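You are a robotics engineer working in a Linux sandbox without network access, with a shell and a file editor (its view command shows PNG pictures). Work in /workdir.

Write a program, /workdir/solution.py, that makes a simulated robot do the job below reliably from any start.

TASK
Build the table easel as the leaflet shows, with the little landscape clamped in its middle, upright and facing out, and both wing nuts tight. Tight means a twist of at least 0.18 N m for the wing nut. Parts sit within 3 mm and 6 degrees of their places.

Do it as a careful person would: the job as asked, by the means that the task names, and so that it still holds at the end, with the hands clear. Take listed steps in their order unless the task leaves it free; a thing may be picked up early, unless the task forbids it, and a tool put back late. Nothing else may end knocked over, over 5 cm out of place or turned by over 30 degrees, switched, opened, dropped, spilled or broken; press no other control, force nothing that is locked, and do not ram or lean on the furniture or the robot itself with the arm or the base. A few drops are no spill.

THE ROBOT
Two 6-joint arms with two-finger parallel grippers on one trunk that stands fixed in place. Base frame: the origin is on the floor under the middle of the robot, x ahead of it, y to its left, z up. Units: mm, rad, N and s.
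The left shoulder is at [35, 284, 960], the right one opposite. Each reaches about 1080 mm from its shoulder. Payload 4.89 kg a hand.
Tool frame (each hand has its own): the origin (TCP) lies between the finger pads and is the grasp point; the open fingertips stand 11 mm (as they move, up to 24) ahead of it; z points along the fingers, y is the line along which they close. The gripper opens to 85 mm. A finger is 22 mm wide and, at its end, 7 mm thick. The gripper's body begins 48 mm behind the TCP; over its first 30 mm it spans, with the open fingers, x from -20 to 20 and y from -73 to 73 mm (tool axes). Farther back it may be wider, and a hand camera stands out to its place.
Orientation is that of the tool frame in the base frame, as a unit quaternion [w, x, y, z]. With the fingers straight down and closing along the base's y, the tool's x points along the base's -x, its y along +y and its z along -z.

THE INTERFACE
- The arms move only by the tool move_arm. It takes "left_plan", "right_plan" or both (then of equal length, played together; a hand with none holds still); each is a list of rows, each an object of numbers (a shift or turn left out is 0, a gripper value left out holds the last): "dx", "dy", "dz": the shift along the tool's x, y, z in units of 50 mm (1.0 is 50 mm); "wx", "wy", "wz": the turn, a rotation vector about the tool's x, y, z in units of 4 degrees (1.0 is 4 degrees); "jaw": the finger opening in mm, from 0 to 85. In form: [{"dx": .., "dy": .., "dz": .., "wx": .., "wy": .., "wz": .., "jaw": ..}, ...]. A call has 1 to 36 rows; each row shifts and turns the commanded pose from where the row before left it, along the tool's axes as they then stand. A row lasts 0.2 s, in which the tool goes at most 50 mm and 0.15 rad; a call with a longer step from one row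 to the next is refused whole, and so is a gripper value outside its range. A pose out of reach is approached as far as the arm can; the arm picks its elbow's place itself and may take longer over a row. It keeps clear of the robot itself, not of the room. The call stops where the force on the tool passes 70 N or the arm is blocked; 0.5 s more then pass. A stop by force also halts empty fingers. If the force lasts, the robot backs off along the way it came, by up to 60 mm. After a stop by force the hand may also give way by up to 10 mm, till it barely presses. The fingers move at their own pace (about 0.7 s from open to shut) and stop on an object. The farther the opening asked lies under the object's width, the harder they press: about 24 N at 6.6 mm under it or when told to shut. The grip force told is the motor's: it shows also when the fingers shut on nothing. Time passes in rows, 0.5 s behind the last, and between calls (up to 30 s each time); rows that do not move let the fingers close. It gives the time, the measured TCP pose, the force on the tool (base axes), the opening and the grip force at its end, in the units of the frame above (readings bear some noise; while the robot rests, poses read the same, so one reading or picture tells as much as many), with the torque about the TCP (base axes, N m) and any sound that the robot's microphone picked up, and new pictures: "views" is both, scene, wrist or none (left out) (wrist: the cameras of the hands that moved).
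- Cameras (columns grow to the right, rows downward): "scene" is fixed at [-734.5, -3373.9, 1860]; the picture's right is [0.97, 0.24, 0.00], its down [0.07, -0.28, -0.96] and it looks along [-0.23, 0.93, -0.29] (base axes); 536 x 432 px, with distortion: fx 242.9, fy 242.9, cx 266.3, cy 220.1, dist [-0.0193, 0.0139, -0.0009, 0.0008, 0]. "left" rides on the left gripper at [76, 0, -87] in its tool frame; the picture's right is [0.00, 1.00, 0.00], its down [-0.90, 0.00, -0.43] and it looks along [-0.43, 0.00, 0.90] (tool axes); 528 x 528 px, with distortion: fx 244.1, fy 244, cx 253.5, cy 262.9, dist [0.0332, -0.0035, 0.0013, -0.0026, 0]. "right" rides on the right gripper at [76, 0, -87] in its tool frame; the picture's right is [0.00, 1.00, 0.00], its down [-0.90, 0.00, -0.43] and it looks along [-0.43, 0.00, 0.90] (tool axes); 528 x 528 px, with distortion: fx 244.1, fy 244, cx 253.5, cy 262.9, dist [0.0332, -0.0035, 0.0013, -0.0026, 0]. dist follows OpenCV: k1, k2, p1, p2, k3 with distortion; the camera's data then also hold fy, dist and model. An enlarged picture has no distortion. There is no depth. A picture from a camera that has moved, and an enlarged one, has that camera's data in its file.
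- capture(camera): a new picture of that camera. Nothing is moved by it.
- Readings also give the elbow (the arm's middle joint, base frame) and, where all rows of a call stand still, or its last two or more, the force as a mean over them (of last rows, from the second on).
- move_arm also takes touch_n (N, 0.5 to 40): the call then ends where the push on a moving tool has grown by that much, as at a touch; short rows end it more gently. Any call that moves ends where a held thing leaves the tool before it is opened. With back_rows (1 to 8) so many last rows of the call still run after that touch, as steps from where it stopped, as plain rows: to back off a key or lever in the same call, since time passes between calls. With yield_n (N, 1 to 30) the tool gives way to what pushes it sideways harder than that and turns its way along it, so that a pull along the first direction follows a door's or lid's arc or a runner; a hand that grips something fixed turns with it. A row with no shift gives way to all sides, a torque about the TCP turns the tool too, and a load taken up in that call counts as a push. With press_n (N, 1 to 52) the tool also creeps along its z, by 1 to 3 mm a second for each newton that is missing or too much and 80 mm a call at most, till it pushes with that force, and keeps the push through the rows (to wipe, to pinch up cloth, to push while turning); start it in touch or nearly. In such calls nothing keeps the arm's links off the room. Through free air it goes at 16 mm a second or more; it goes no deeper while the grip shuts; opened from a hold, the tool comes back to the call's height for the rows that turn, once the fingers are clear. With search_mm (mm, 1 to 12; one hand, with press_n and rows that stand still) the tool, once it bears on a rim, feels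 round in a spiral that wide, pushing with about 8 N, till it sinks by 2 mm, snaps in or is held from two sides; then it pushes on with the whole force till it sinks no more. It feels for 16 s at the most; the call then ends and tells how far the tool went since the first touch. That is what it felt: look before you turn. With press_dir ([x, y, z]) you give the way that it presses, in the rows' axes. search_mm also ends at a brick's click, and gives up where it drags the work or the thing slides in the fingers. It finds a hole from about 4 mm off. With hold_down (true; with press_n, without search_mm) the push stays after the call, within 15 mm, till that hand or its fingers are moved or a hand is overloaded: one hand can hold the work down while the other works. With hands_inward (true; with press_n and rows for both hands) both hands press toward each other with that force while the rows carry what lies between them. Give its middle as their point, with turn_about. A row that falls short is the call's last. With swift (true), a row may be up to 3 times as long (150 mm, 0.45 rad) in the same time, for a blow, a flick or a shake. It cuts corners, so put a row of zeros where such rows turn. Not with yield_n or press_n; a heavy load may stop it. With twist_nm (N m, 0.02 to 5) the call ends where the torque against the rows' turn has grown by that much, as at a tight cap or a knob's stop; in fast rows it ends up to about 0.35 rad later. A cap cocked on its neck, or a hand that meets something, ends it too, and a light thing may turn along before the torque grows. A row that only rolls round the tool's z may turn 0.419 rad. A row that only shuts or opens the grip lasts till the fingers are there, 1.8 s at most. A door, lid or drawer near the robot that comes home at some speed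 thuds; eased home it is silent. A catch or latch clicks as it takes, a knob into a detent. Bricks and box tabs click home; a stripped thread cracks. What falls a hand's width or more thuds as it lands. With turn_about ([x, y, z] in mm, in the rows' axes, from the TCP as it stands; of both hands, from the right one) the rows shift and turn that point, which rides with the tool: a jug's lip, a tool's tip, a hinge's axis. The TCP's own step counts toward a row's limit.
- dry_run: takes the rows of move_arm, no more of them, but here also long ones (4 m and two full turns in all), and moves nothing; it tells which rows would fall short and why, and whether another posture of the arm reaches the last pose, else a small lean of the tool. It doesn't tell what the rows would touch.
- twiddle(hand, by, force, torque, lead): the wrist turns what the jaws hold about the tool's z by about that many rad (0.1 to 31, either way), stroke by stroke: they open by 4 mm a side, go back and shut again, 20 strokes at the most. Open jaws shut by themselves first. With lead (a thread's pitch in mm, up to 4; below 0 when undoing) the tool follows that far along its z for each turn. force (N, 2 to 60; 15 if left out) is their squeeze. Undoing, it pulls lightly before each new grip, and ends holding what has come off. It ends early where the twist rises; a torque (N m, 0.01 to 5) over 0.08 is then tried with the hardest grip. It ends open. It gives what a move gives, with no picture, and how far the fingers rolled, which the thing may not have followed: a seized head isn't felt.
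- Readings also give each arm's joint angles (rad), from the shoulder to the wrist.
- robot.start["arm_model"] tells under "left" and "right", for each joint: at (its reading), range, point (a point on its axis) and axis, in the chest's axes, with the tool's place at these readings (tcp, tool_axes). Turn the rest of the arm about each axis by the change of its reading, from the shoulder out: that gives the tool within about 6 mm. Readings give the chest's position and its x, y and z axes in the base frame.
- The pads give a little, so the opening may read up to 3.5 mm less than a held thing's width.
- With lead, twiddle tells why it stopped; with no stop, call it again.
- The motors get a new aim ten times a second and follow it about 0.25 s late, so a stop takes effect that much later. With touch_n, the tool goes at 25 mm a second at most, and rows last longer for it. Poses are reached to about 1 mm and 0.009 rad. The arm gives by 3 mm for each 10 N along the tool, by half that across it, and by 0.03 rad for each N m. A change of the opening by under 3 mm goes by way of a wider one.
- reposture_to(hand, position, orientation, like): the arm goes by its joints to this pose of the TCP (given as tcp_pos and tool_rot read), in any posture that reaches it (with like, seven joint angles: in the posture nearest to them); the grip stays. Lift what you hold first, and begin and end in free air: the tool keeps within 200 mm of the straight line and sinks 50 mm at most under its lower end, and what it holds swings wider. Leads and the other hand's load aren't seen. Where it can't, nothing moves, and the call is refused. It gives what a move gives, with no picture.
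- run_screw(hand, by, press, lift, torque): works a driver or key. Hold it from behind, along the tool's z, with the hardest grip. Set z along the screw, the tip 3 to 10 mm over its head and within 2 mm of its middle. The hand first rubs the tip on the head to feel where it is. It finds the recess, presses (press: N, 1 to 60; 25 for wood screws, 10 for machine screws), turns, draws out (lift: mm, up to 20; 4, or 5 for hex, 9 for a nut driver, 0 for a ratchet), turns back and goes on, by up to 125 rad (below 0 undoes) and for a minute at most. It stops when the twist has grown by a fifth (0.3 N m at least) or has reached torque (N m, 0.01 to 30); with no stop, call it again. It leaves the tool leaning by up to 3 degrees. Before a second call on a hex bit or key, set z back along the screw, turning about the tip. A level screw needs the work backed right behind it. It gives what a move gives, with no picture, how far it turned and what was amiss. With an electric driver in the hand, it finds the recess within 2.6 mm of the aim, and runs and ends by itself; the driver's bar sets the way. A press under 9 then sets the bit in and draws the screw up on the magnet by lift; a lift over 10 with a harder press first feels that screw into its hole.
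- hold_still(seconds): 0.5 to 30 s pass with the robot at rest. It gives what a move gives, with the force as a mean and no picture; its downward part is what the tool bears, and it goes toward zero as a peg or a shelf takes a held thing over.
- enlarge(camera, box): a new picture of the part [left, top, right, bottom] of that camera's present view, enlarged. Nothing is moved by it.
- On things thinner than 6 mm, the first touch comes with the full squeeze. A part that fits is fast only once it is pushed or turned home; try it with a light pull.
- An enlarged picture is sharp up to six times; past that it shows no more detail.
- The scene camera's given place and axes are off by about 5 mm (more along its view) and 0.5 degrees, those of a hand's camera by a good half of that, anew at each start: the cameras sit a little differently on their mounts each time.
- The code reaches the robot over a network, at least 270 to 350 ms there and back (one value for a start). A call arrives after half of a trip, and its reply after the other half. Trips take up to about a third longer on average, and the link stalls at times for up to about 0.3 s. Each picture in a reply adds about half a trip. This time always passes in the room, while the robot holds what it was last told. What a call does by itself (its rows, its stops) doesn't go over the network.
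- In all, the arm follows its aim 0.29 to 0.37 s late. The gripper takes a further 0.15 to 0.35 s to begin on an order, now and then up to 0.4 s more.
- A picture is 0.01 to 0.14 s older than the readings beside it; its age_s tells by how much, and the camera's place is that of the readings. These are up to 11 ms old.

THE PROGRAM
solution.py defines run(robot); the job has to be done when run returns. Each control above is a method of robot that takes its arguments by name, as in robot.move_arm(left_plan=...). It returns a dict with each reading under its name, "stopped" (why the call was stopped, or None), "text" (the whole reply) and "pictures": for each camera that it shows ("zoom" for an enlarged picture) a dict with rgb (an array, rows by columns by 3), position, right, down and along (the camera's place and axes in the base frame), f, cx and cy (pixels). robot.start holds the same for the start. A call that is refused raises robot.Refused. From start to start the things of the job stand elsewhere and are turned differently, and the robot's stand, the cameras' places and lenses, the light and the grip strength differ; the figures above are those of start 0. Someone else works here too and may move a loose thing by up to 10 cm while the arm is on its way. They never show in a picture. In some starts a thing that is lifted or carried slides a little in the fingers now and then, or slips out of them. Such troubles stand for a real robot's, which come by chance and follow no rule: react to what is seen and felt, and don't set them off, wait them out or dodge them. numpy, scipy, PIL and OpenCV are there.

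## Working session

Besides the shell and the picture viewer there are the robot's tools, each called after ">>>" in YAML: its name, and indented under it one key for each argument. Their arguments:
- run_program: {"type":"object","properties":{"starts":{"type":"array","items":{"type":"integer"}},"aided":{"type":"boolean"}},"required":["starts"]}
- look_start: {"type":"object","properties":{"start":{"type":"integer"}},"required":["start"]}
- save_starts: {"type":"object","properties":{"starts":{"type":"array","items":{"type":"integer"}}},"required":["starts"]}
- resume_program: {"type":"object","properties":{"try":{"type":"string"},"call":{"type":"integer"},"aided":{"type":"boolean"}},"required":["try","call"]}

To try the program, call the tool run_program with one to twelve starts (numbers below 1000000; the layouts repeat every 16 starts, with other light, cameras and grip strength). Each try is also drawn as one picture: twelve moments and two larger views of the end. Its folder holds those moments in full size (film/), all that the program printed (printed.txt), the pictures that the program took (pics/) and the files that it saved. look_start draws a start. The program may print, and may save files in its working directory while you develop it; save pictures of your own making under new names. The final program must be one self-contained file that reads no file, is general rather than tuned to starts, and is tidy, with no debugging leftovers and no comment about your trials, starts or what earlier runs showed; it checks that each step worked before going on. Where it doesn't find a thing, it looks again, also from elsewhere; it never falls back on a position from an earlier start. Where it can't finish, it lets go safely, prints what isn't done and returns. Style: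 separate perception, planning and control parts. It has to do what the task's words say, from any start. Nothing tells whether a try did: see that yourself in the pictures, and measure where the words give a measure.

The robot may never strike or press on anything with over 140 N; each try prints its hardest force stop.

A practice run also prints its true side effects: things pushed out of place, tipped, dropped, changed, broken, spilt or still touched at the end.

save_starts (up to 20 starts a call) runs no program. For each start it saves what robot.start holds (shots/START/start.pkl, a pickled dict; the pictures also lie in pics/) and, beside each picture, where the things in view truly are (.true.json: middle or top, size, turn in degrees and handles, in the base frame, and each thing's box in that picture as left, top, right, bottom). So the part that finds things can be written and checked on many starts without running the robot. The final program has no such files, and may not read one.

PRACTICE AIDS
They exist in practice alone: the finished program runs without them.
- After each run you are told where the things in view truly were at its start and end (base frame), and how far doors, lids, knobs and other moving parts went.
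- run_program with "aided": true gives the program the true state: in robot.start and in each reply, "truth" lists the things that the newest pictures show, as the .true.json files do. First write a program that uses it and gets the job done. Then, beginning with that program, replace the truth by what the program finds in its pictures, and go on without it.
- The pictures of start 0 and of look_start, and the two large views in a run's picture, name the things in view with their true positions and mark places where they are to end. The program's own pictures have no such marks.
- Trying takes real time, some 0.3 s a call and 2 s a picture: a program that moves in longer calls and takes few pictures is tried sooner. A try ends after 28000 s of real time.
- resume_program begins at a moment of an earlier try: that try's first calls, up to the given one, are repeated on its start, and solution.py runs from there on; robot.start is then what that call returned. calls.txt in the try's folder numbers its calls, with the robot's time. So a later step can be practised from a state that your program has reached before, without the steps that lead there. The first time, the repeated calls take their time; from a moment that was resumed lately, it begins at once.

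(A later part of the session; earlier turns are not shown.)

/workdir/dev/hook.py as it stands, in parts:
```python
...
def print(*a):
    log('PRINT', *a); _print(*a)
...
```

>>> run_program:
  starts: [1028,1029,1030,1031,1032,1033,1034,1035,1036,1037,1038,1039]

```text
start 1028: the program ran to its end; ended at 843 s after 326 calls; force stops 0; side effects: none; picture: runs/070_start1028/film.png
truly, at the start (base frame, mm): easel base middle [745.0, 93.0, 741.0], turned -142.0 degrees; easel upright middle [511.0, 83.0, 727.0], turned -46.0 degrees; easel upright middle [499.0, 175.0, 727.0], turned -43.0 degrees; dark easel ledge middle [643.0, -38.0, 735.0], turned -44.0 degrees; little landscape middle [899.0, -91.0, 791.0], turned -32.0 degrees; pale easel clamp middle [845.0, -157.0, 732.0], turned -51.0 degrees; head rail middle [761.0, -217.0, 727.0], turned -47.0 degrees; wing nut middle [685.0, -292.0, 729.0], turned 22.0 degrees; leaflet middle [868.0, 288.0, 853.0], turned -45.0 degrees; brass thumb nut middle [829.0, -349.0, 735.0], turned -45.0 degrees; brass thumb nut middle [866.0, -387.0, 735.0], turned -45.0 degrees
truly, at the end (base frame, mm): easel base middle [737.0, 94.0, 741.0], turned -146.0 degrees; easel upright middle [691.0, 64.0, 859.0], turned -146.0 degrees; easel upright middle [782.0, 125.0, 859.0], turned -146.0 degrees; dark easel ledge middle [732.0, 101.0, 797.0], turned -146.0 degrees; little landscape middle [726.0, 111.0, 863.0], turned -146.0 degrees; pale easel clamp middle [731.0, 103.0, 933.0], turned -146.0 degrees; head rail middle [737.0, 93.0, 978.0], turned -146.0 degrees; wing nut middle [782.0, 124.0, 994.0], turned -78.0 degrees; wing nut middle [691.0, 64.0, 994.0], turned 153.0 degrees
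The easel is built.

start 1029: the program ran to its end; ended at 963 s after 391 calls; force stops 0; side effects: none; picture: runs/070_start1029/film.png
truly, at the start (base frame, mm): easel base middle [696.0, 44.0, 741.0], turned -41.0 degrees; easel upright middle [503.0, 71.0, 727.0], turned -42.0 degrees; easel upright middle [509.0, 207.0, 727.0], turned -40.0 degrees; dark easel ledge middle [573.0, -97.0, 735.0], turned -56.0 degrees; little landscape middle [920.0, -102.0, 791.0], turned -56.0 degrees; pale easel clamp middle [813.0, -146.0, 732.0], turned -50.0 degrees; head rail middle [765.0, -248.0, 727.0], turned -59.0 degrees; wing nut middle [885.0, -262.0, 729.0], turned -13.0 degrees; wing nut middle [751.0, -329.0, 729.0], turned -16.0 degrees; leaflet middle [912.0, 263.0, 853.0], turned -47.0 degrees
truly, at the end (base frame, mm): easel base middle [697.0, 44.0, 741.0], turned -41.0 degrees; easel upright middle [655.0, 80.0, 859.0], turned -41.0 degrees; easel upright middle [738.0, 8.0, 859.0], turned -40.0 degrees; dark easel ledge middle [691.0, 37.0, 797.0], turned -41.0 degrees; little landscape middle [684.0, 28.0, 863.0], turned -41.0 degrees; pale easel clamp middle [690.0, 36.0, 933.0], turned -41.0 degrees; head rail middle [697.0, 44.0, 978.0], turned 139.0 degrees; wing nut middle [656.0, 80.0, 994.0], turned 114.0 degrees; wing nut middle [738.0, 9.0, 994.0], turned 136.0 degrees
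the upright slipped out of the fingers
The easel is built.

start 1030: the program ran to its end; ended at 989 s after 385 calls; force stops 0; side effects: none; picture: runs/070_start1030/film.png
truly, at the start (base frame, mm): easel base middle [700.0, 43.0, 741.0], turned -49.0 degrees; easel upright middle [522.0, 101.0, 727.0], turned -47.0 degrees; easel upright middle [511.0, 196.0, 727.0], turned -50.0 degrees; dark easel ledge middle [570.0, -55.0, 735.0], turned -52.0 degrees; little landscape middle [909.0, -76.0, 791.0], turned -26.0 degrees; pale easel clamp middle [791.0, -173.0, 732.0], turned -44.0 degrees; head rail middle [719.0, -233.0, 727.0], turned 144.0 degrees; wing nut middle [563.0, -169.0, 729.0], turned 2.0 degrees; wing nut middle [867.0, -304.0, 729.0], turned -24.0 degrees; brass thumb nut middle [829.0, -349.0, 735.0], turned -45.0 degrees; brass thumb nut middle [866.0, -387.0, 735.0], turned -45.0 degrees; fibre washer middle [903.0, -424.0, 739.0], turned -45.0 degrees; fittings board middle [885.0, -406.0, 728.0], turned -45.0 degrees; orange oil study middle [965.0, -348.0, 776.0], turned -45.0 degrees; fibre washer middle [938.0, -459.0, 739.0], turned -45.0 degrees; green oil study middle [990.0, -322.0, 776.0], turned -45.0 degrees
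truly, at the end (base frame, mm): easel base middle [698.0, 43.0, 741.0], turned -48.0 degrees; easel upright middle [662.0, 84.0, 859.0], turned -48.0 degrees; easel upright middle [734.0, 2.0, 859.0], turned 132.0 degrees; dark easel ledge middle [692.0, 37.0, 797.0], turned -48.0 degrees; little landscape middle [682.0, 30.0, 863.0], turned -48.0 degrees; pale easel clamp middle [690.0, 36.0, 933.0], turned -48.0 degrees; head rail middle [697.0, 43.0, 978.0], turned -48.0 degrees; wing nut middle [662.0, 83.0, 994.0], turned -81.0 degrees; wing nut middle [734.0, 2.0, 994.0], turned 95.0 degrees
The easel is built.

start 1031: the program ran to its end; ended at 769 s after 288 calls; force stops 0; side effects: none; picture: runs/070_start1031/film.png
truly, at the start (base frame, mm): easel base middle [684.0, 37.0, 741.0], turned -51.0 degrees; easel upright middle [552.0, 126.0, 727.0], turned -46.0 degrees; easel upright middle [523.0, 215.0, 727.0], turned -51.0 degrees; dark easel ledge middle [469.0, -66.0, 735.0], turned -45.0 degrees; little landscape middle [910.0, -64.0, 791.0], turned -44.0 degrees; pale easel clamp middle [857.0, -172.0, 732.0], turned -61.0 degrees; head rail middle [695.0, -171.0, 727.0], turned -141.0 degrees; wing nut middle [555.0, -13.0, 729.0], turned -41.0 degrees; wing nut middle [775.0, -228.0, 729.0], turned -28.0 degrees; brass thumb nut middle [829.0, -349.0, 735.0], turned -45.0 degrees; leaflet middle [908.0, 179.0, 853.0], turned -38.0 degrees; brass thumb nut middle [866.0, -387.0, 735.0], turned -45.0 degrees; fittings board middle [885.0, -406.0, 728.0], turned -45.0 degrees; fibre washer middle [903.0, -424.0, 739.0], turned -45.0 degrees; orange oil study middle [965.0, -348.0, 776.0], turned -45.0 degrees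; green oil study middle [990.0, -322.0, 776.0], turned -45.0 degrees
truly, at the end (base frame, mm): easel base middle [682.0, 38.0, 741.0], turned -51.0 degrees; easel upright middle [648.0, 80.0, 859.0], turned -51.0 degrees; easel upright middle [716.0, -5.0, 859.0], turned -51.0 degrees; dark easel ledge middle [675.0, 32.0, 797.0], turned -51.0 degrees; little landscape middle [666.0, 25.0, 863.0], turned -51.0 degrees; pale easel clamp middle [673.0, 31.0, 933.0], turned -51.0 degrees; head rail middle [681.0, 36.0, 978.0], turned 129.0 degrees; wing nut middle [647.0, 79.0, 994.0], turned 159.0 degrees; wing nut middle [715.0, -6.0, 994.0], turned 132.0 degrees
The easel is built.

start 1032: the program ran to its end; ended at 726 s after 292 calls; force stops 0; side effects: none; picture: runs/070_start1032/film.png
truly, at the start (base frame, mm): easel base middle [524.0, -506.0, 741.0], turned -91.0 degrees; easel upright middle [448.0, -367.0, 727.0], turned -90.0 degrees; easel upright middle [481.0, -297.0, 727.0], turned -99.0 degrees; dark easel ledge middle [325.0, -508.0, 735.0], turned 108.0 degrees; little landscape middle [578.0, -719.0, 791.0], turned -89.0 degrees; pale easel clamp middle [474.0, -724.0, 732.0], turned 87.0 degrees; head rail middle [376.0, -763.0, 727.0], turned -99.0 degrees; wing nut middle [316.0, -820.0, 729.0], turned 18.0 degrees; wing nut middle [302.0, -720.0, 729.0], turned 124.0 degrees; brass thumb nut middle [339.0, -936.0, 735.0], turned -90.0 degrees; brass thumb nut middle [339.0, -883.0, 735.0], turned -90.0 degrees; fibre washer middle [339.0, -988.0, 739.0], turned -90.0 degrees; fittings board middle [339.0, -963.0, 728.0], turned -90.0 degrees; fibre washer middle [339.0, -1038.0, 739.0], turned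 -90.0 degrees; orange oil study middle [436.0, -978.0, 776.0], turned -90.0 degrees; green oil study middle [472.0, -978.0, 776.0], turned -90.0 degrees
truly, at the end (base frame, mm): easel base middle [524.0, -505.0, 741.0], turned -92.0 degrees; easel upright middle [526.0, -451.0, 859.0], turned -92.0 degrees; easel upright middle [522.0, -560.0, 859.0], turned 88.0 degrees; dark easel ledge middle [516.0, -506.0, 797.0], turned -92.0 degrees; little landscape middle [504.0, -505.0, 863.0], turned -92.0 degrees; pale easel clamp middle [513.0, -505.0, 933.0], turned -92.0 degrees; head rail middle [524.0, -506.0, 978.0], turned 88.0 degrees; wing nut middle [522.0, -560.0, 994.0], turned -95.0 degrees; wing nut middle [525.0, -451.0, 994.0], turned -91.0 degrees
The easel is built.

start 1033: the program ran to its end; ended at 777 s after 303 calls; force stops 0; side effects: none; picture: runs/070_start1033/film.png
truly, at the start (base frame, mm): easel base middle [682.0, 34.0, 741.0], turned 31.0 degrees; easel upright middle [520.0, 90.0, 727.0], turned -42.0 degrees; easel upright middle [493.0, 147.0, 727.0], turned -44.0 degrees; dark easel ledge middle [545.0, -105.0, 735.0], turned -42.0 degrees; little landscape middle [934.0, -91.0, 791.0], turned -39.0 degrees; pale easel clamp middle [860.0, -176.0, 732.0], turned 126.0 degrees; head rail middle [780.0, -218.0, 727.0], turned -47.0 degrees; wing nut middle [719.0, -319.0, 729.0], turned -54.0 degrees; wing nut middle [652.0, -208.0, 729.0], turned 111.0 degrees; brass thumb nut middle [829.0, -349.0, 735.0], turned -45.0 degrees; brass thumb nut middle [866.0, -386.0, 735.0], turned -45.0 degrees; leaflet middle [874.0, 175.0, 853.0], turned -45.0 degrees; fittings board middle [885.0,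 -406.0, 728.0], turned -45.0 degrees; fibre washer middle [903.0, -423.0, 739.0], turned -45.0 degrees; orange oil study middle [965.0, -348.0, 776.0], turned -45.0 degrees
truly, at the end (base frame, mm): easel base middle [701.0, -14.0, 741.0], turned 32.0 degrees; easel upright middle [747.0, 15.0, 859.0], turned 32.0 degrees; easel upright middle [654.0, -42.0, 859.0], turned 32.0 degrees; dark easel ledge middle [696.0, -7.0, 797.0], turned -148.0 degrees; little landscape middle [689.0, 3.0, 863.0], turned -148.0 degrees; pale easel clamp middle [695.0, -5.0, 933.0], turned -148.0 degrees; head rail middle [700.0, -13.0, 978.0], turned 32.0 degrees; wing nut middle [654.0, -42.0, 994.0], turned -26.0 degrees; wing nut middle [747.0, 15.0, 994.0], turned 155.0 degrees
the easel was not where it had been
The easel is built.

start 1034: the program ran to its end; ended at 943 s after 365 calls; force stops 0; side effects: none; picture: runs/070_start1034/film.png
truly, at the start (base frame, mm): easel base middle [691.0, 38.0, 741.0], turned -36.0 degrees; easel upright middle [544.0, 121.0, 727.0], turned -46.0 degrees; easel upright middle [544.0, 223.0, 727.0], turned -41.0 degrees; dark easel ledge middle [555.0, -95.0, 735.0], turned 140.0 degrees; little landscape middle [930.0, -62.0, 791.0], turned -38.0 degrees; pale easel clamp middle [812.0, -142.0, 732.0], turned -45.0 degrees; head rail middle [777.0, -249.0, 727.0], turned -65.0 degrees; wing nut middle [835.0, -65.0, 729.0], turned -88.0 degrees; wing nut middle [656.0, -247.0, 729.0], turned 67.0 degrees; brass thumb nut middle [829.0, -349.0, 735.0], turned -45.0 degrees; brass thumb nut middle [866.0, -387.0, 735.0], turned -45.0 degrees; fittings board middle [885.0, -406.0, 728.0], turned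 -45.0 degrees; fibre washer middle [903.0, -424.0, 739.0], turned -45.0 degrees; orange oil study middle [965.0, -348.0, 776.0], turned -45.0 degrees; leaflet middle [904.0, 210.0, 853.0], turned -42.0 degrees; green oil study middle [990.0, -322.0, 776.0], turned -45.0 degrees
truly, at the end (base frame, mm): easel base middle [694.0, 35.0, 741.0], turned -36.0 degrees; easel upright middle [649.0, 67.0, 859.0], turned -36.0 degrees; easel upright middle [738.0, 3.0, 859.0], turned 144.0 degrees; dark easel ledge middle [689.0, 28.0, 797.0], turned -36.0 degrees; little landscape middle [681.0, 19.0, 863.0], turned -36.0 degrees; pale easel clamp middle [687.0, 26.0, 933.0], turned -36.0 degrees; head rail middle [694.0, 34.0, 978.0], turned 144.0 degrees; wing nut middle [649.0, 67.0, 994.0], turned -37.0 degrees; wing nut middle [737.0, 2.0, 994.0], turned 136.0 degrees
the fingers missed the nut
The easel is built.

start 1035: the program ran to its end; ended at 880 s after 342 calls; force stops 0; side effects: none; picture: runs/070_start1035/film.png
truly, at the start (base frame, mm): easel base middle [449.0, -446.0, 741.0], turned -88.0 degrees; easel upright middle [401.0, -296.0, 727.0], turned -89.0 degrees; easel upright middle [460.0, -232.0, 727.0], turned -89.0 degrees; dark easel ledge middle [245.0, -440.0, 735.0], turned -88.0 degrees; little landscape middle [596.0, -621.0, 791.0], turned -80.0 degrees; pale easel clamp middle [458.0, -716.0, 732.0], turned -76.0 degrees; head rail middle [317.0, -714.0, 727.0], turned -104.0 degrees; wing nut middle [319.0, -595.0, 729.0], turned 161.0 degrees; wing nut middle [231.0, -733.0, 729.0], turned 144.0 degrees; fibre washer middle [289.0, -938.0, 739.0], turned -90.0 degrees; brass thumb nut middle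 [289.0, -886.0, 735.0], turned -90.0 degrees; fibre washer middle [289.0, -988.0, 739.0], turned -90.0 degrees; orange oil study middle [386.0, -928.0, 776.0], turned -90.0 degrees; brass thumb nut middle [289.0, -833.0, 735.0], turned -90.0 degrees; fittings board middle [289.0, -913.0, 728.0], turned -90.0 degrees; green oil study middle [422.0, -928.0, 776.0], turned -90.0 degrees
truly, at the end (base frame, mm): easel base middle [449.0, -447.0, 741.0], turned -88.0 degrees; easel upright middle [450.0, -502.0, 859.0], turned 91.0 degrees; easel upright middle [448.0, -393.0, 859.0], turned -88.0 degrees; dark easel ledge middle [441.0, -448.0, 797.0], turned -89.0 degrees; little landscape middle [429.0, -448.0, 863.0], turned -89.0 degrees; pale easel clamp middle [439.0, -447.0, 933.0], turned -89.0 degrees; head rail middle [449.0, -447.0, 978.0], turned 92.0 degrees; wing nut middle [450.0, -501.0, 994.0], turned -83.0 degrees; wing nut middle [448.0, -393.0, 994.0], turned -93.0 degrees
the ledge slipped out of the fingers
The easel is built.

start 1036: the program ran to its end; ended at 914 s after 342 calls; force stops 0; side effects: none; picture: runs/070_start1036/film.png
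truly, at the start (base frame, mm): easel base middle [687.0, 57.0, 741.0], turned -41.0 degrees; easel upright middle [544.0, 123.0, 727.0], turned -44.0 degrees; easel upright middle [553.0, 218.0, 727.0], turned -46.0 degrees; dark easel ledge middle [589.0, -88.0, 735.0], turned -40.0 degrees; little landscape middle [955.0, -35.0, 791.0], turned -48.0 degrees; pale easel clamp middle [867.0, -150.0, 732.0], turned -48.0 degrees; head rail middle [762.0, -221.0, 727.0], turned -42.0 degrees; wing nut middle [734.0, -307.0, 729.0], turned -133.0 degrees; wing nut middle [845.0, -39.0, 729.0], turned -38.0 degrees; leaflet middle [914.0, 223.0, 853.0], turned -47.0 degrees; brass thumb nut middle [829.0, -349.0, 735.0], turned -45.0 degrees; brass thumb nut middle [866.0, -387.0, 735.0], turned -45.0 degrees; fittings board middle [885.0, -406.0, 728.0], turned -45.0 degrees
truly, at the end (base frame, mm): easel base middle [686.0, 60.0, 741.0], turned -42.0 degrees; easel upright middle [646.0, 96.0, 859.0], turned 138.0 degrees; easel upright middle [727.0, 24.0, 859.0], turned 138.0 degrees; dark easel ledge middle [681.0, 54.0, 797.0], turned -42.0 degrees; little landscape middle [672.0, 46.0, 863.0], turned -42.0 degrees; pale easel clamp middle [679.0, 52.0, 933.0], turned -42.0 degrees; head rail middle [686.0, 60.0, 978.0], turned 138.0 degrees; wing nut middle [727.0, 24.0, 994.0], turned 2.0 degrees; wing nut middle [646.0, 96.0, 994.0], turned -53.0 degrees
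The easel is built.

start 1037: the program ran to its end; ended at 899 s after 348 calls; force stops 0; side effects: none; picture: runs/070_start1037/film.png
truly, at the start (base frame, mm): easel base middle [707.0, 46.0, 741.0], turned 32.0 degrees; easel upright middle [560.0, 125.0, 727.0], turned -43.0 degrees; easel upright middle [445.0, 139.0, 727.0], turned -46.0 degrees; dark easel ledge middle [582.0, -123.0, 735.0], turned -41.0 degrees; little landscape middle [942.0, -66.0, 791.0], turned -33.0 degrees; pale easel clamp middle [825.0, -163.0, 732.0], turned -46.0 degrees; head rail middle [745.0, -244.0, 727.0], turned -49.0 degrees; wing nut middle [704.0, -284.0, 729.0], turned -158.0 degrees; wing nut middle [750.0, -368.0, 729.0], turned -27.0 degrees; leaflet middle [875.0, 243.0, 853.0], turned -40.0 degrees; brass thumb nut middle [829.0, -349.0, 735.0], turned -45.0 degrees; brass thumb nut middle [866.0, -387.0, 735.0], turned -45.0 degrees; fittings board middle [885.0, -406.0, 728.0], turned -45.0 degrees; fibre washer middle [903.0, -424.0, 739.0], turned -45.0 degrees; orange oil study middle [965.0, -348.0, 776.0], turned -45.0 degrees; green oil study middle [990.0, -322.0, 776.0], turned -45.0 degrees
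truly, at the end (base frame, mm): easel base middle [707.0, 45.0, 741.0], turned 31.0 degrees; easel upright middle [660.0, 17.0, 859.0], turned 31.0 degrees; easel upright middle [754.0, 73.0, 859.0], turned 31.0 degrees; dark easel ledge middle [703.0, 52.0, 797.0], turned -149.0 degrees; little landscape middle [697.0, 62.0, 863.0], turned -149.0 degrees; pale easel clamp middle [702.0, 54.0, 933.0], turned -149.0 degrees; head rail middle [707.0, 44.0, 978.0], turned 31.0 degrees; wing nut middle [754.0, 73.0, 994.0], turned -164.0 degrees; wing nut middle [660.0, 17.0, 994.0], turned 148.0 degrees
the fingers missed the rail
The easel is built.

start 1038: the program ran to its end; ended at 812 s after 326 calls; force stops 0; side effects: none; picture: runs/070_start1038/film.png
truly, at the start (base frame, mm): easel base middle [425.0, -508.0, 741.0], turned 104.0 degrees; easel upright middle [370.0, -347.0, 727.0], turned -90.0 degrees; easel upright middle [315.0, -295.0, 727.0], turned -91.0 degrees; dark easel ledge middle [262.0, -606.0, 735.0], turned -90.0 degrees; little landscape middle [484.0, -735.0, 791.0], turned -90.0 degrees; pale easel clamp middle [365.0, -787.0, 732.0], turned -116.0 degrees; head rail middle [548.0, -734.0, 727.0], turned 98.0 degrees; wing nut middle [188.0, -663.0, 729.0], turned 102.0 degrees; wing nut middle [183.0, -767.0, 729.0], turned -65.0 degrees; tall glass middle [698.0, 351.0, 975.0], turned -90.0 degrees; canvas holder middle [484.0, -735.0, 730.0], turned -90.0 degrees; leaflet middle [725.0, -514.0, 853.0], turned -87.0 degrees
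truly, at the end (base frame, mm): easel base middle [425.0, -508.0, 741.0], turned 103.0 degrees; easel upright middle [437.0, -562.0, 859.0], turned 103.0 degrees; easel upright middle [413.0, -455.0, 859.0], turned 103.0 degrees; dark easel ledge middle [417.0, -510.0, 797.0], turned -77.0 degrees; little landscape middle [406.0, -514.0, 863.0], turned -77.0 degrees; pale easel clamp middle [415.0, -511.0, 933.0], turned -77.0 degrees; head rail middle [425.0, -509.0, 978.0], turned -77.0 degrees; wing nut middle [412.0, -456.0, 994.0], turned -69.0 degrees; wing nut middle [437.0, -562.0, 994.0], turned 69.0 degrees
The easel is built.

start 1039: the program ran to its end; ended at 800 s after 319 calls; force stops 0; side effects: none; picture: runs/070_start1039/film.png
truly, at the start (base frame, mm): easel base middle [476.0, -500.0, 741.0], turned -90.0 degrees; easel upright middle [415.0, -353.0, 727.0], turned -88.0 degrees; easel upright middle [402.0, -277.0, 727.0], turned -87.0 degrees; dark easel ledge middle [283.0, -529.0, 735.0], turned -69.0 degrees; little landscape middle [568.0, -762.0, 791.0], turned -81.0 degrees; pale easel clamp middle [457.0, -715.0, 732.0], turned -116.0 degrees; head rail middle [237.0, -752.0, 727.0], turned 79.0 degrees; wing nut middle [335.0, -742.0, 729.0], turned -59.0 degrees; wing nut middle [426.0, -839.0, 729.0], turned -103.0 degrees; brass thumb nut middle [289.0, -936.0, 735.0], turned -90.0 degrees; brass thumb nut middle [289.0, -883.0, 735.0], turned -90.0 degrees; fibre washer middle [289.0, -988.0, 739.0], turned -90.0 degrees; orange oil study middle [386.0, -978.0, 776.0], turned -90.0 degrees; fittings board middle [289.0, -963.0, 728.0], turned -90.0 degrees; fibre washer middle [289.0, -1038.0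, 739.0], turned -90.0 degrees; green oil study middle [422.0, -978.0, 776.0], turned -90.0 degrees
truly, at the end (base frame, mm): easel base middle [475.0, -502.0, 741.0], turned -89.0 degrees; easel upright middle [476.0, -556.0, 859.0], turned 91.0 degrees; easel upright middle [474.0, -447.0, 859.0], turned -89.0 degrees; dark easel ledge middle [467.0, -502.0, 797.0], turned -89.0 degrees; little landscape middle [455.0, -501.0, 863.0], turned -89.0 degrees; pale easel clamp middle [464.0, -502.0, 933.0], turned -89.0 degrees; head rail middle [474.0, -502.0, 978.0], turned -89.0 degrees; wing nut middle [474.0, -447.0, 994.0], turned 87.0 degrees; wing nut middle [475.0, -556.0, 994.0], turned 95.0 degrees
The easel is built.
```

```bash
cd /workdir && cmp solution.py solution_070.py && python3 - <<'EOF'
import numpy as np
D={1028:((737,94),-146,(726,111),(732,101),(731,103),(737,93)),1029:((697,44),-41,(684,28),(691,37),(690,36),(697,44)),
1030:((698,43),-48,(682,30),(692,37),(690,36),(697,43)),1031:((682,38),-51,(666,25),(675,32),(673,31),(681,36)),
1032:((524,-505),-92,(504,-505),(516,-506),(513,-505),(524,-506)),1033:((701,-14),-148,(689,3),(696,-7),(695,-5),(700,-13)),
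1034:((694,35),-36,(681,19),(689,28),(687,26),(694,34)),1035:((449,-447),-89,(429,-448),(441,-448),(439,-447),(449,-447)),
1036:((686,60),-42,(672,46),(681,54),(679,52),(686,60)),1037:((707,45),-149,(697,62),(703,52),(702,54),(707,44)),
1038:((425,-508),-77,(406,-514),(417,-510),(415,-511),(425,-509)),1039:((475,-502),-89,(455,-501),(467,-502),(464,-502),(474,-502))}
for s,(b,y,*P) in D.items():
    c,n=np.cos(np.radians(y)),np.sin(np.radians(y)); R=np.array([[c,n],[-n,c]])
    print(s,*[(R@(np.array(p)-b)).round(1) for p in P])
EOF
ls runs/070_start1033 runs/070_start1033/film; ls runs/070_start1033/pics | grep png | tr '\n' ' '
```

```text
1028 [ -0.4 -20.2] [ 0.2 -8.6] [ -0.1 -10.8] [0.6 0.8]
1029 [  0.7 -20.6] [ 0.1 -9.2] [ -0.  -10.6] [0. 0.]
1030 [ -1.  -20.6] [ 0.4 -8.5] [ -0.2 -10.6] [-0.7 -0.7]
1031 [  0.  -20.6] [ 0.3 -9.2] [ -0.2 -11.4] [ 0.9 -2. ]
1032 [  0.7 -20. ] [ 1.3 -8. ] [  0.4 -11. ] [1. 0.]
1033 [  1.2 -20.8] [ 0.5 -8.6] [  0.3 -10.8] [ 0.3 -1.4]
1034 [ -1.1 -20.6] [ 0.1 -8.6] [ -0.4 -11.4] [ 0.6 -0.8]
1035 [  0.7 -20. ] [ 0.9 -8. ] [ -0.2 -10. ] [0. 0.]
1036 [ -1.  -19.8] [ 0.3 -7.8] [  0.2 -10.6] [0. 0.]
1037 [ -0.2 -19.7] [-0.2 -8.1] [ -0.3 -10.3] [0.5 0.9]
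1038 [  1.6 -19.9] [ 0.1 -8.2] [  0.7 -10.4] [ 1.  -0.2]
1039 [ -1.3 -20. ] [-0.1 -8. ] [ -0.2 -11. ] [-0. -1.]
runs/070_start1033:
calls.txt
film
film.png
pics
printed.txt
solution.py

runs/070_start1033/film:
00_0s.png
01_35s.png
02_61s.png
03_109s.png
04_144s.png
05_189s.png
06_249s.png
07_327s.png
08_420s.png
09_525s.png
10_649s.png
11_777s.png
000_left.png 000_right.png 000_scene.png 004_right.png 006_right.png 009_right.png 013_right.png 016_right.png 019_right.png 022_right.png 023_zoom.png 026_right.png 027_zoom.png 031_right.png 032_zoom.png 035_right.png 036_zoom.png 038_right.png 040_zoom.png 044_zoom.png 052_right.png 053_zoom.png 058_left.png 061_left.png 064_left.png 069_right.png 070_zoom.png 079_right.png 082_zoom.png 089_right.png 090_zoom.png 099_right.png 103_zoom.png 110_right.png 111_zoom.png 120_right.png 124_zoom.png 131_right.png 136_zoom.png 138_right.png 141_zoom.png 147_right.png 148_zoom.png 156_right.png 158_right.png 162_zoom.png 168_right.png 169_zoom.png 177_right.png 181_zoom.png 187_right.png 188_zoom.png 196_right.png 199_zoom.png 206_right.png 207_zoom.png 273_zoom.png 279_right.png 280_zoom.png 
```

View /workdir/runs/070_start1033/film.png

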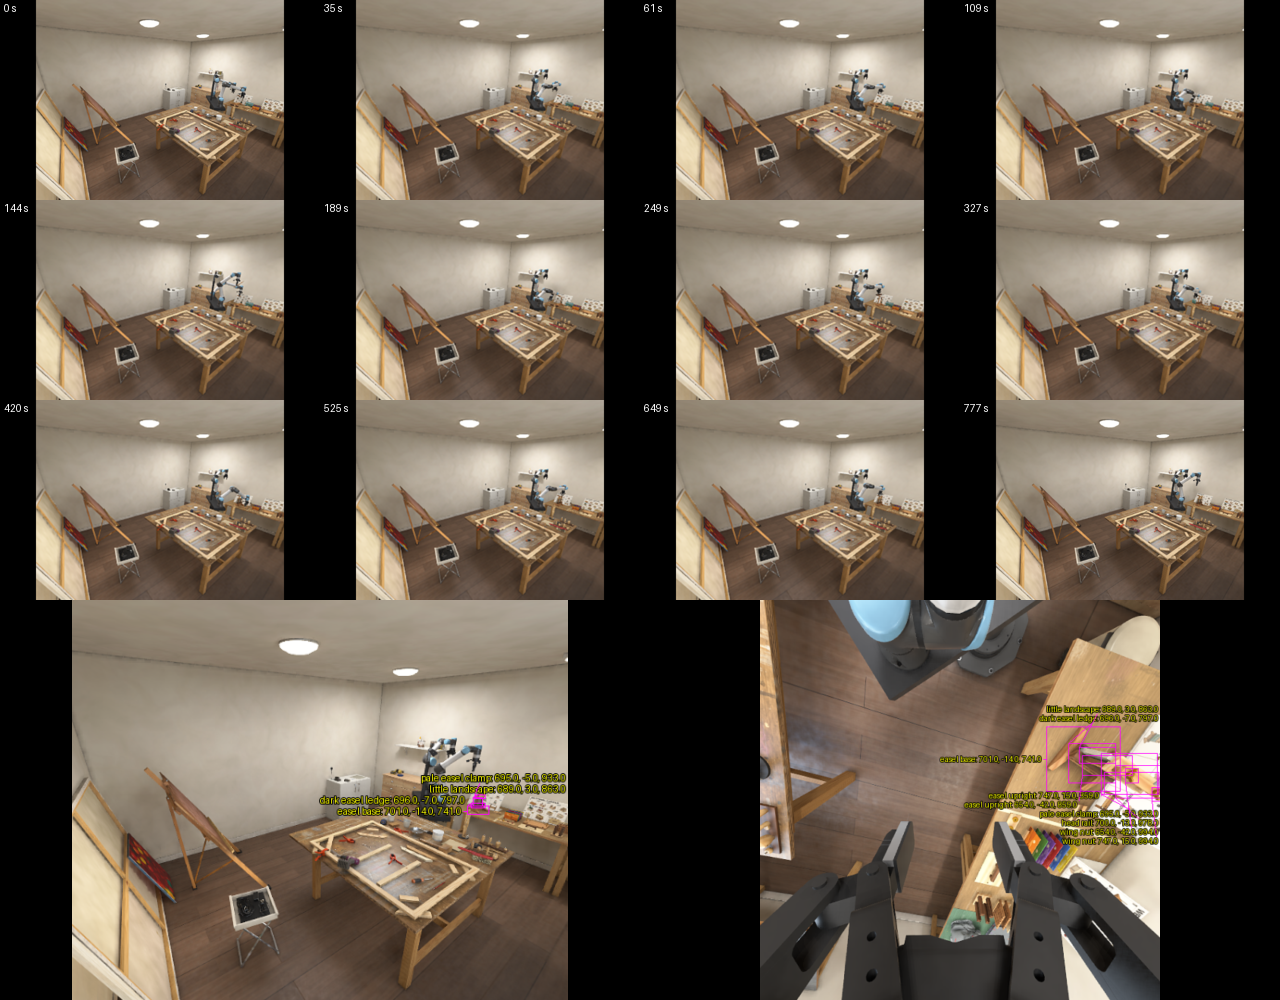

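```bash
cd /workdir && python3 - <<'EOF'
import cv2, numpy as np
d='runs/070_start1033/pics/'
names=['035_right','038_right','044_zoom','052_right','158_right','279_right']
ims=[]
for n in names:
    im=cv2.resize(cv2.imread(d+n+'.png'),(440,440)); cv2.putText(im,n,(5,20),0,0.6,(0,255,255),2); ims.append(im)
cv2.imwrite('/tmp/m1033.png',np.vstack([np.hstack(ims[:3]),np.hstack(ims[3:])]))
EOF
sed -n 36,56p runs/070_start1033/calls.txt | tr '\n' ';'
```

```text
36 111.1 s move_arm;37 113.3 s move_arm;38 120.0 s move_arm;39 120.4 s capture;40 121.0 s enlarge;41 129.8 s move_arm;42 131.0 s move_arm;43 136.2 s move_arm;44 136.7 s capture;45 139.6 s move_arm;46 140.0 s capture;47 143.9 s move_arm;48 144.3 s capture;49 152.6 s move_arm;50 160.9 s move_arm;51 161.3 s capture;52 161.8 s enlarge;53 163.6 s move_arm;54 166.6 s move_arm;55 171.2 s move_arm;56 173.6 s move_arm;
```

View /tmp/m1033.png

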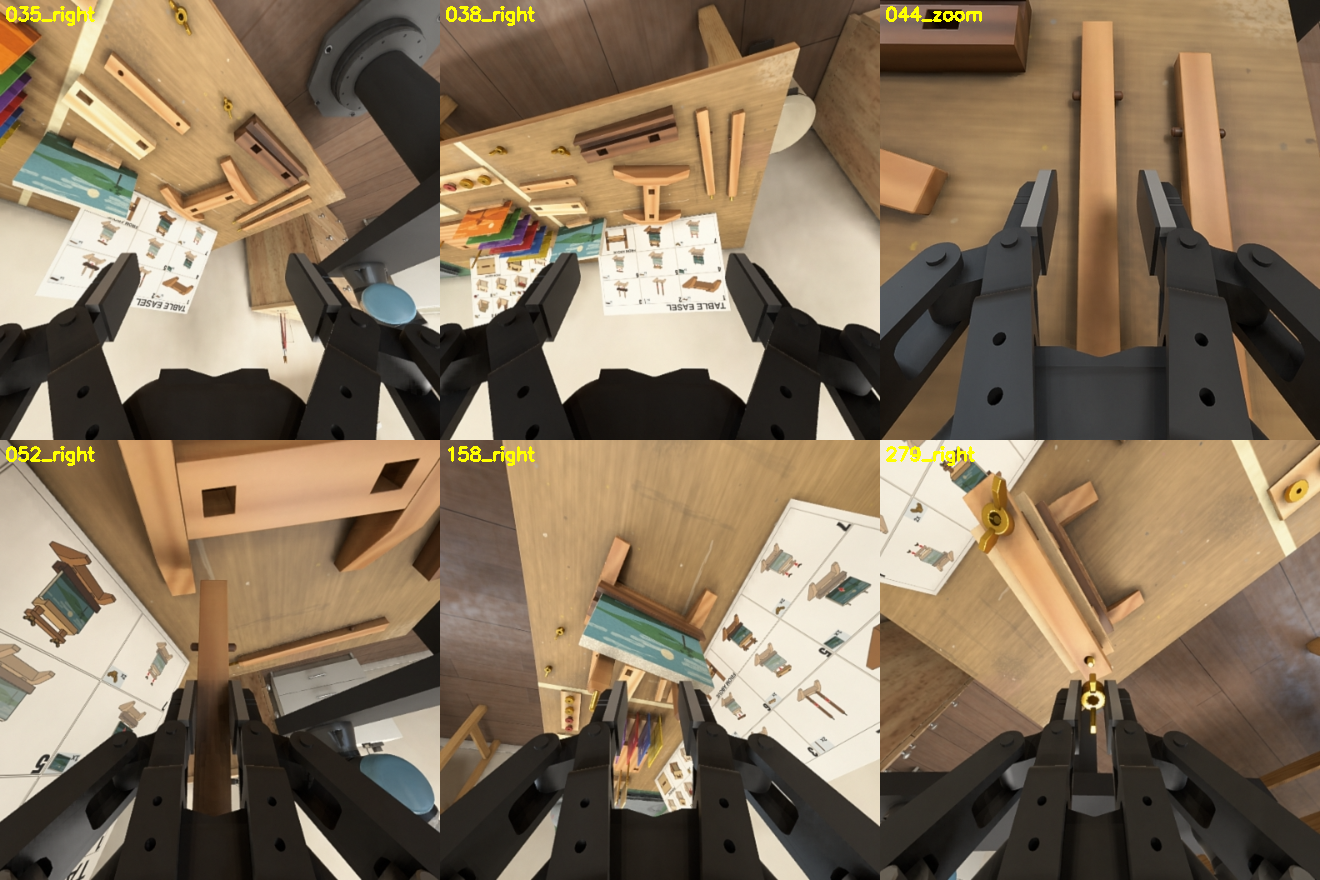

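```bash
cd /workdir && cmp solution.py runs/070_start1039/solution.py && echo same; python3 -m py_compile solution.py && echo compiles; grep -c -i "truth\|pickle\|open(\|/workdir" solution.py; cat runs/070_start10*/printed.txt | sort | uniq -c
```

```text
same
compiles
0
     12 The easel is built.
      1 the easel was not where it had been
      1 the fingers missed the nut
      1 the fingers missed the rail
      1 the ledge slipped out of the fingers
      1 the upright slipped out of the fingers
```

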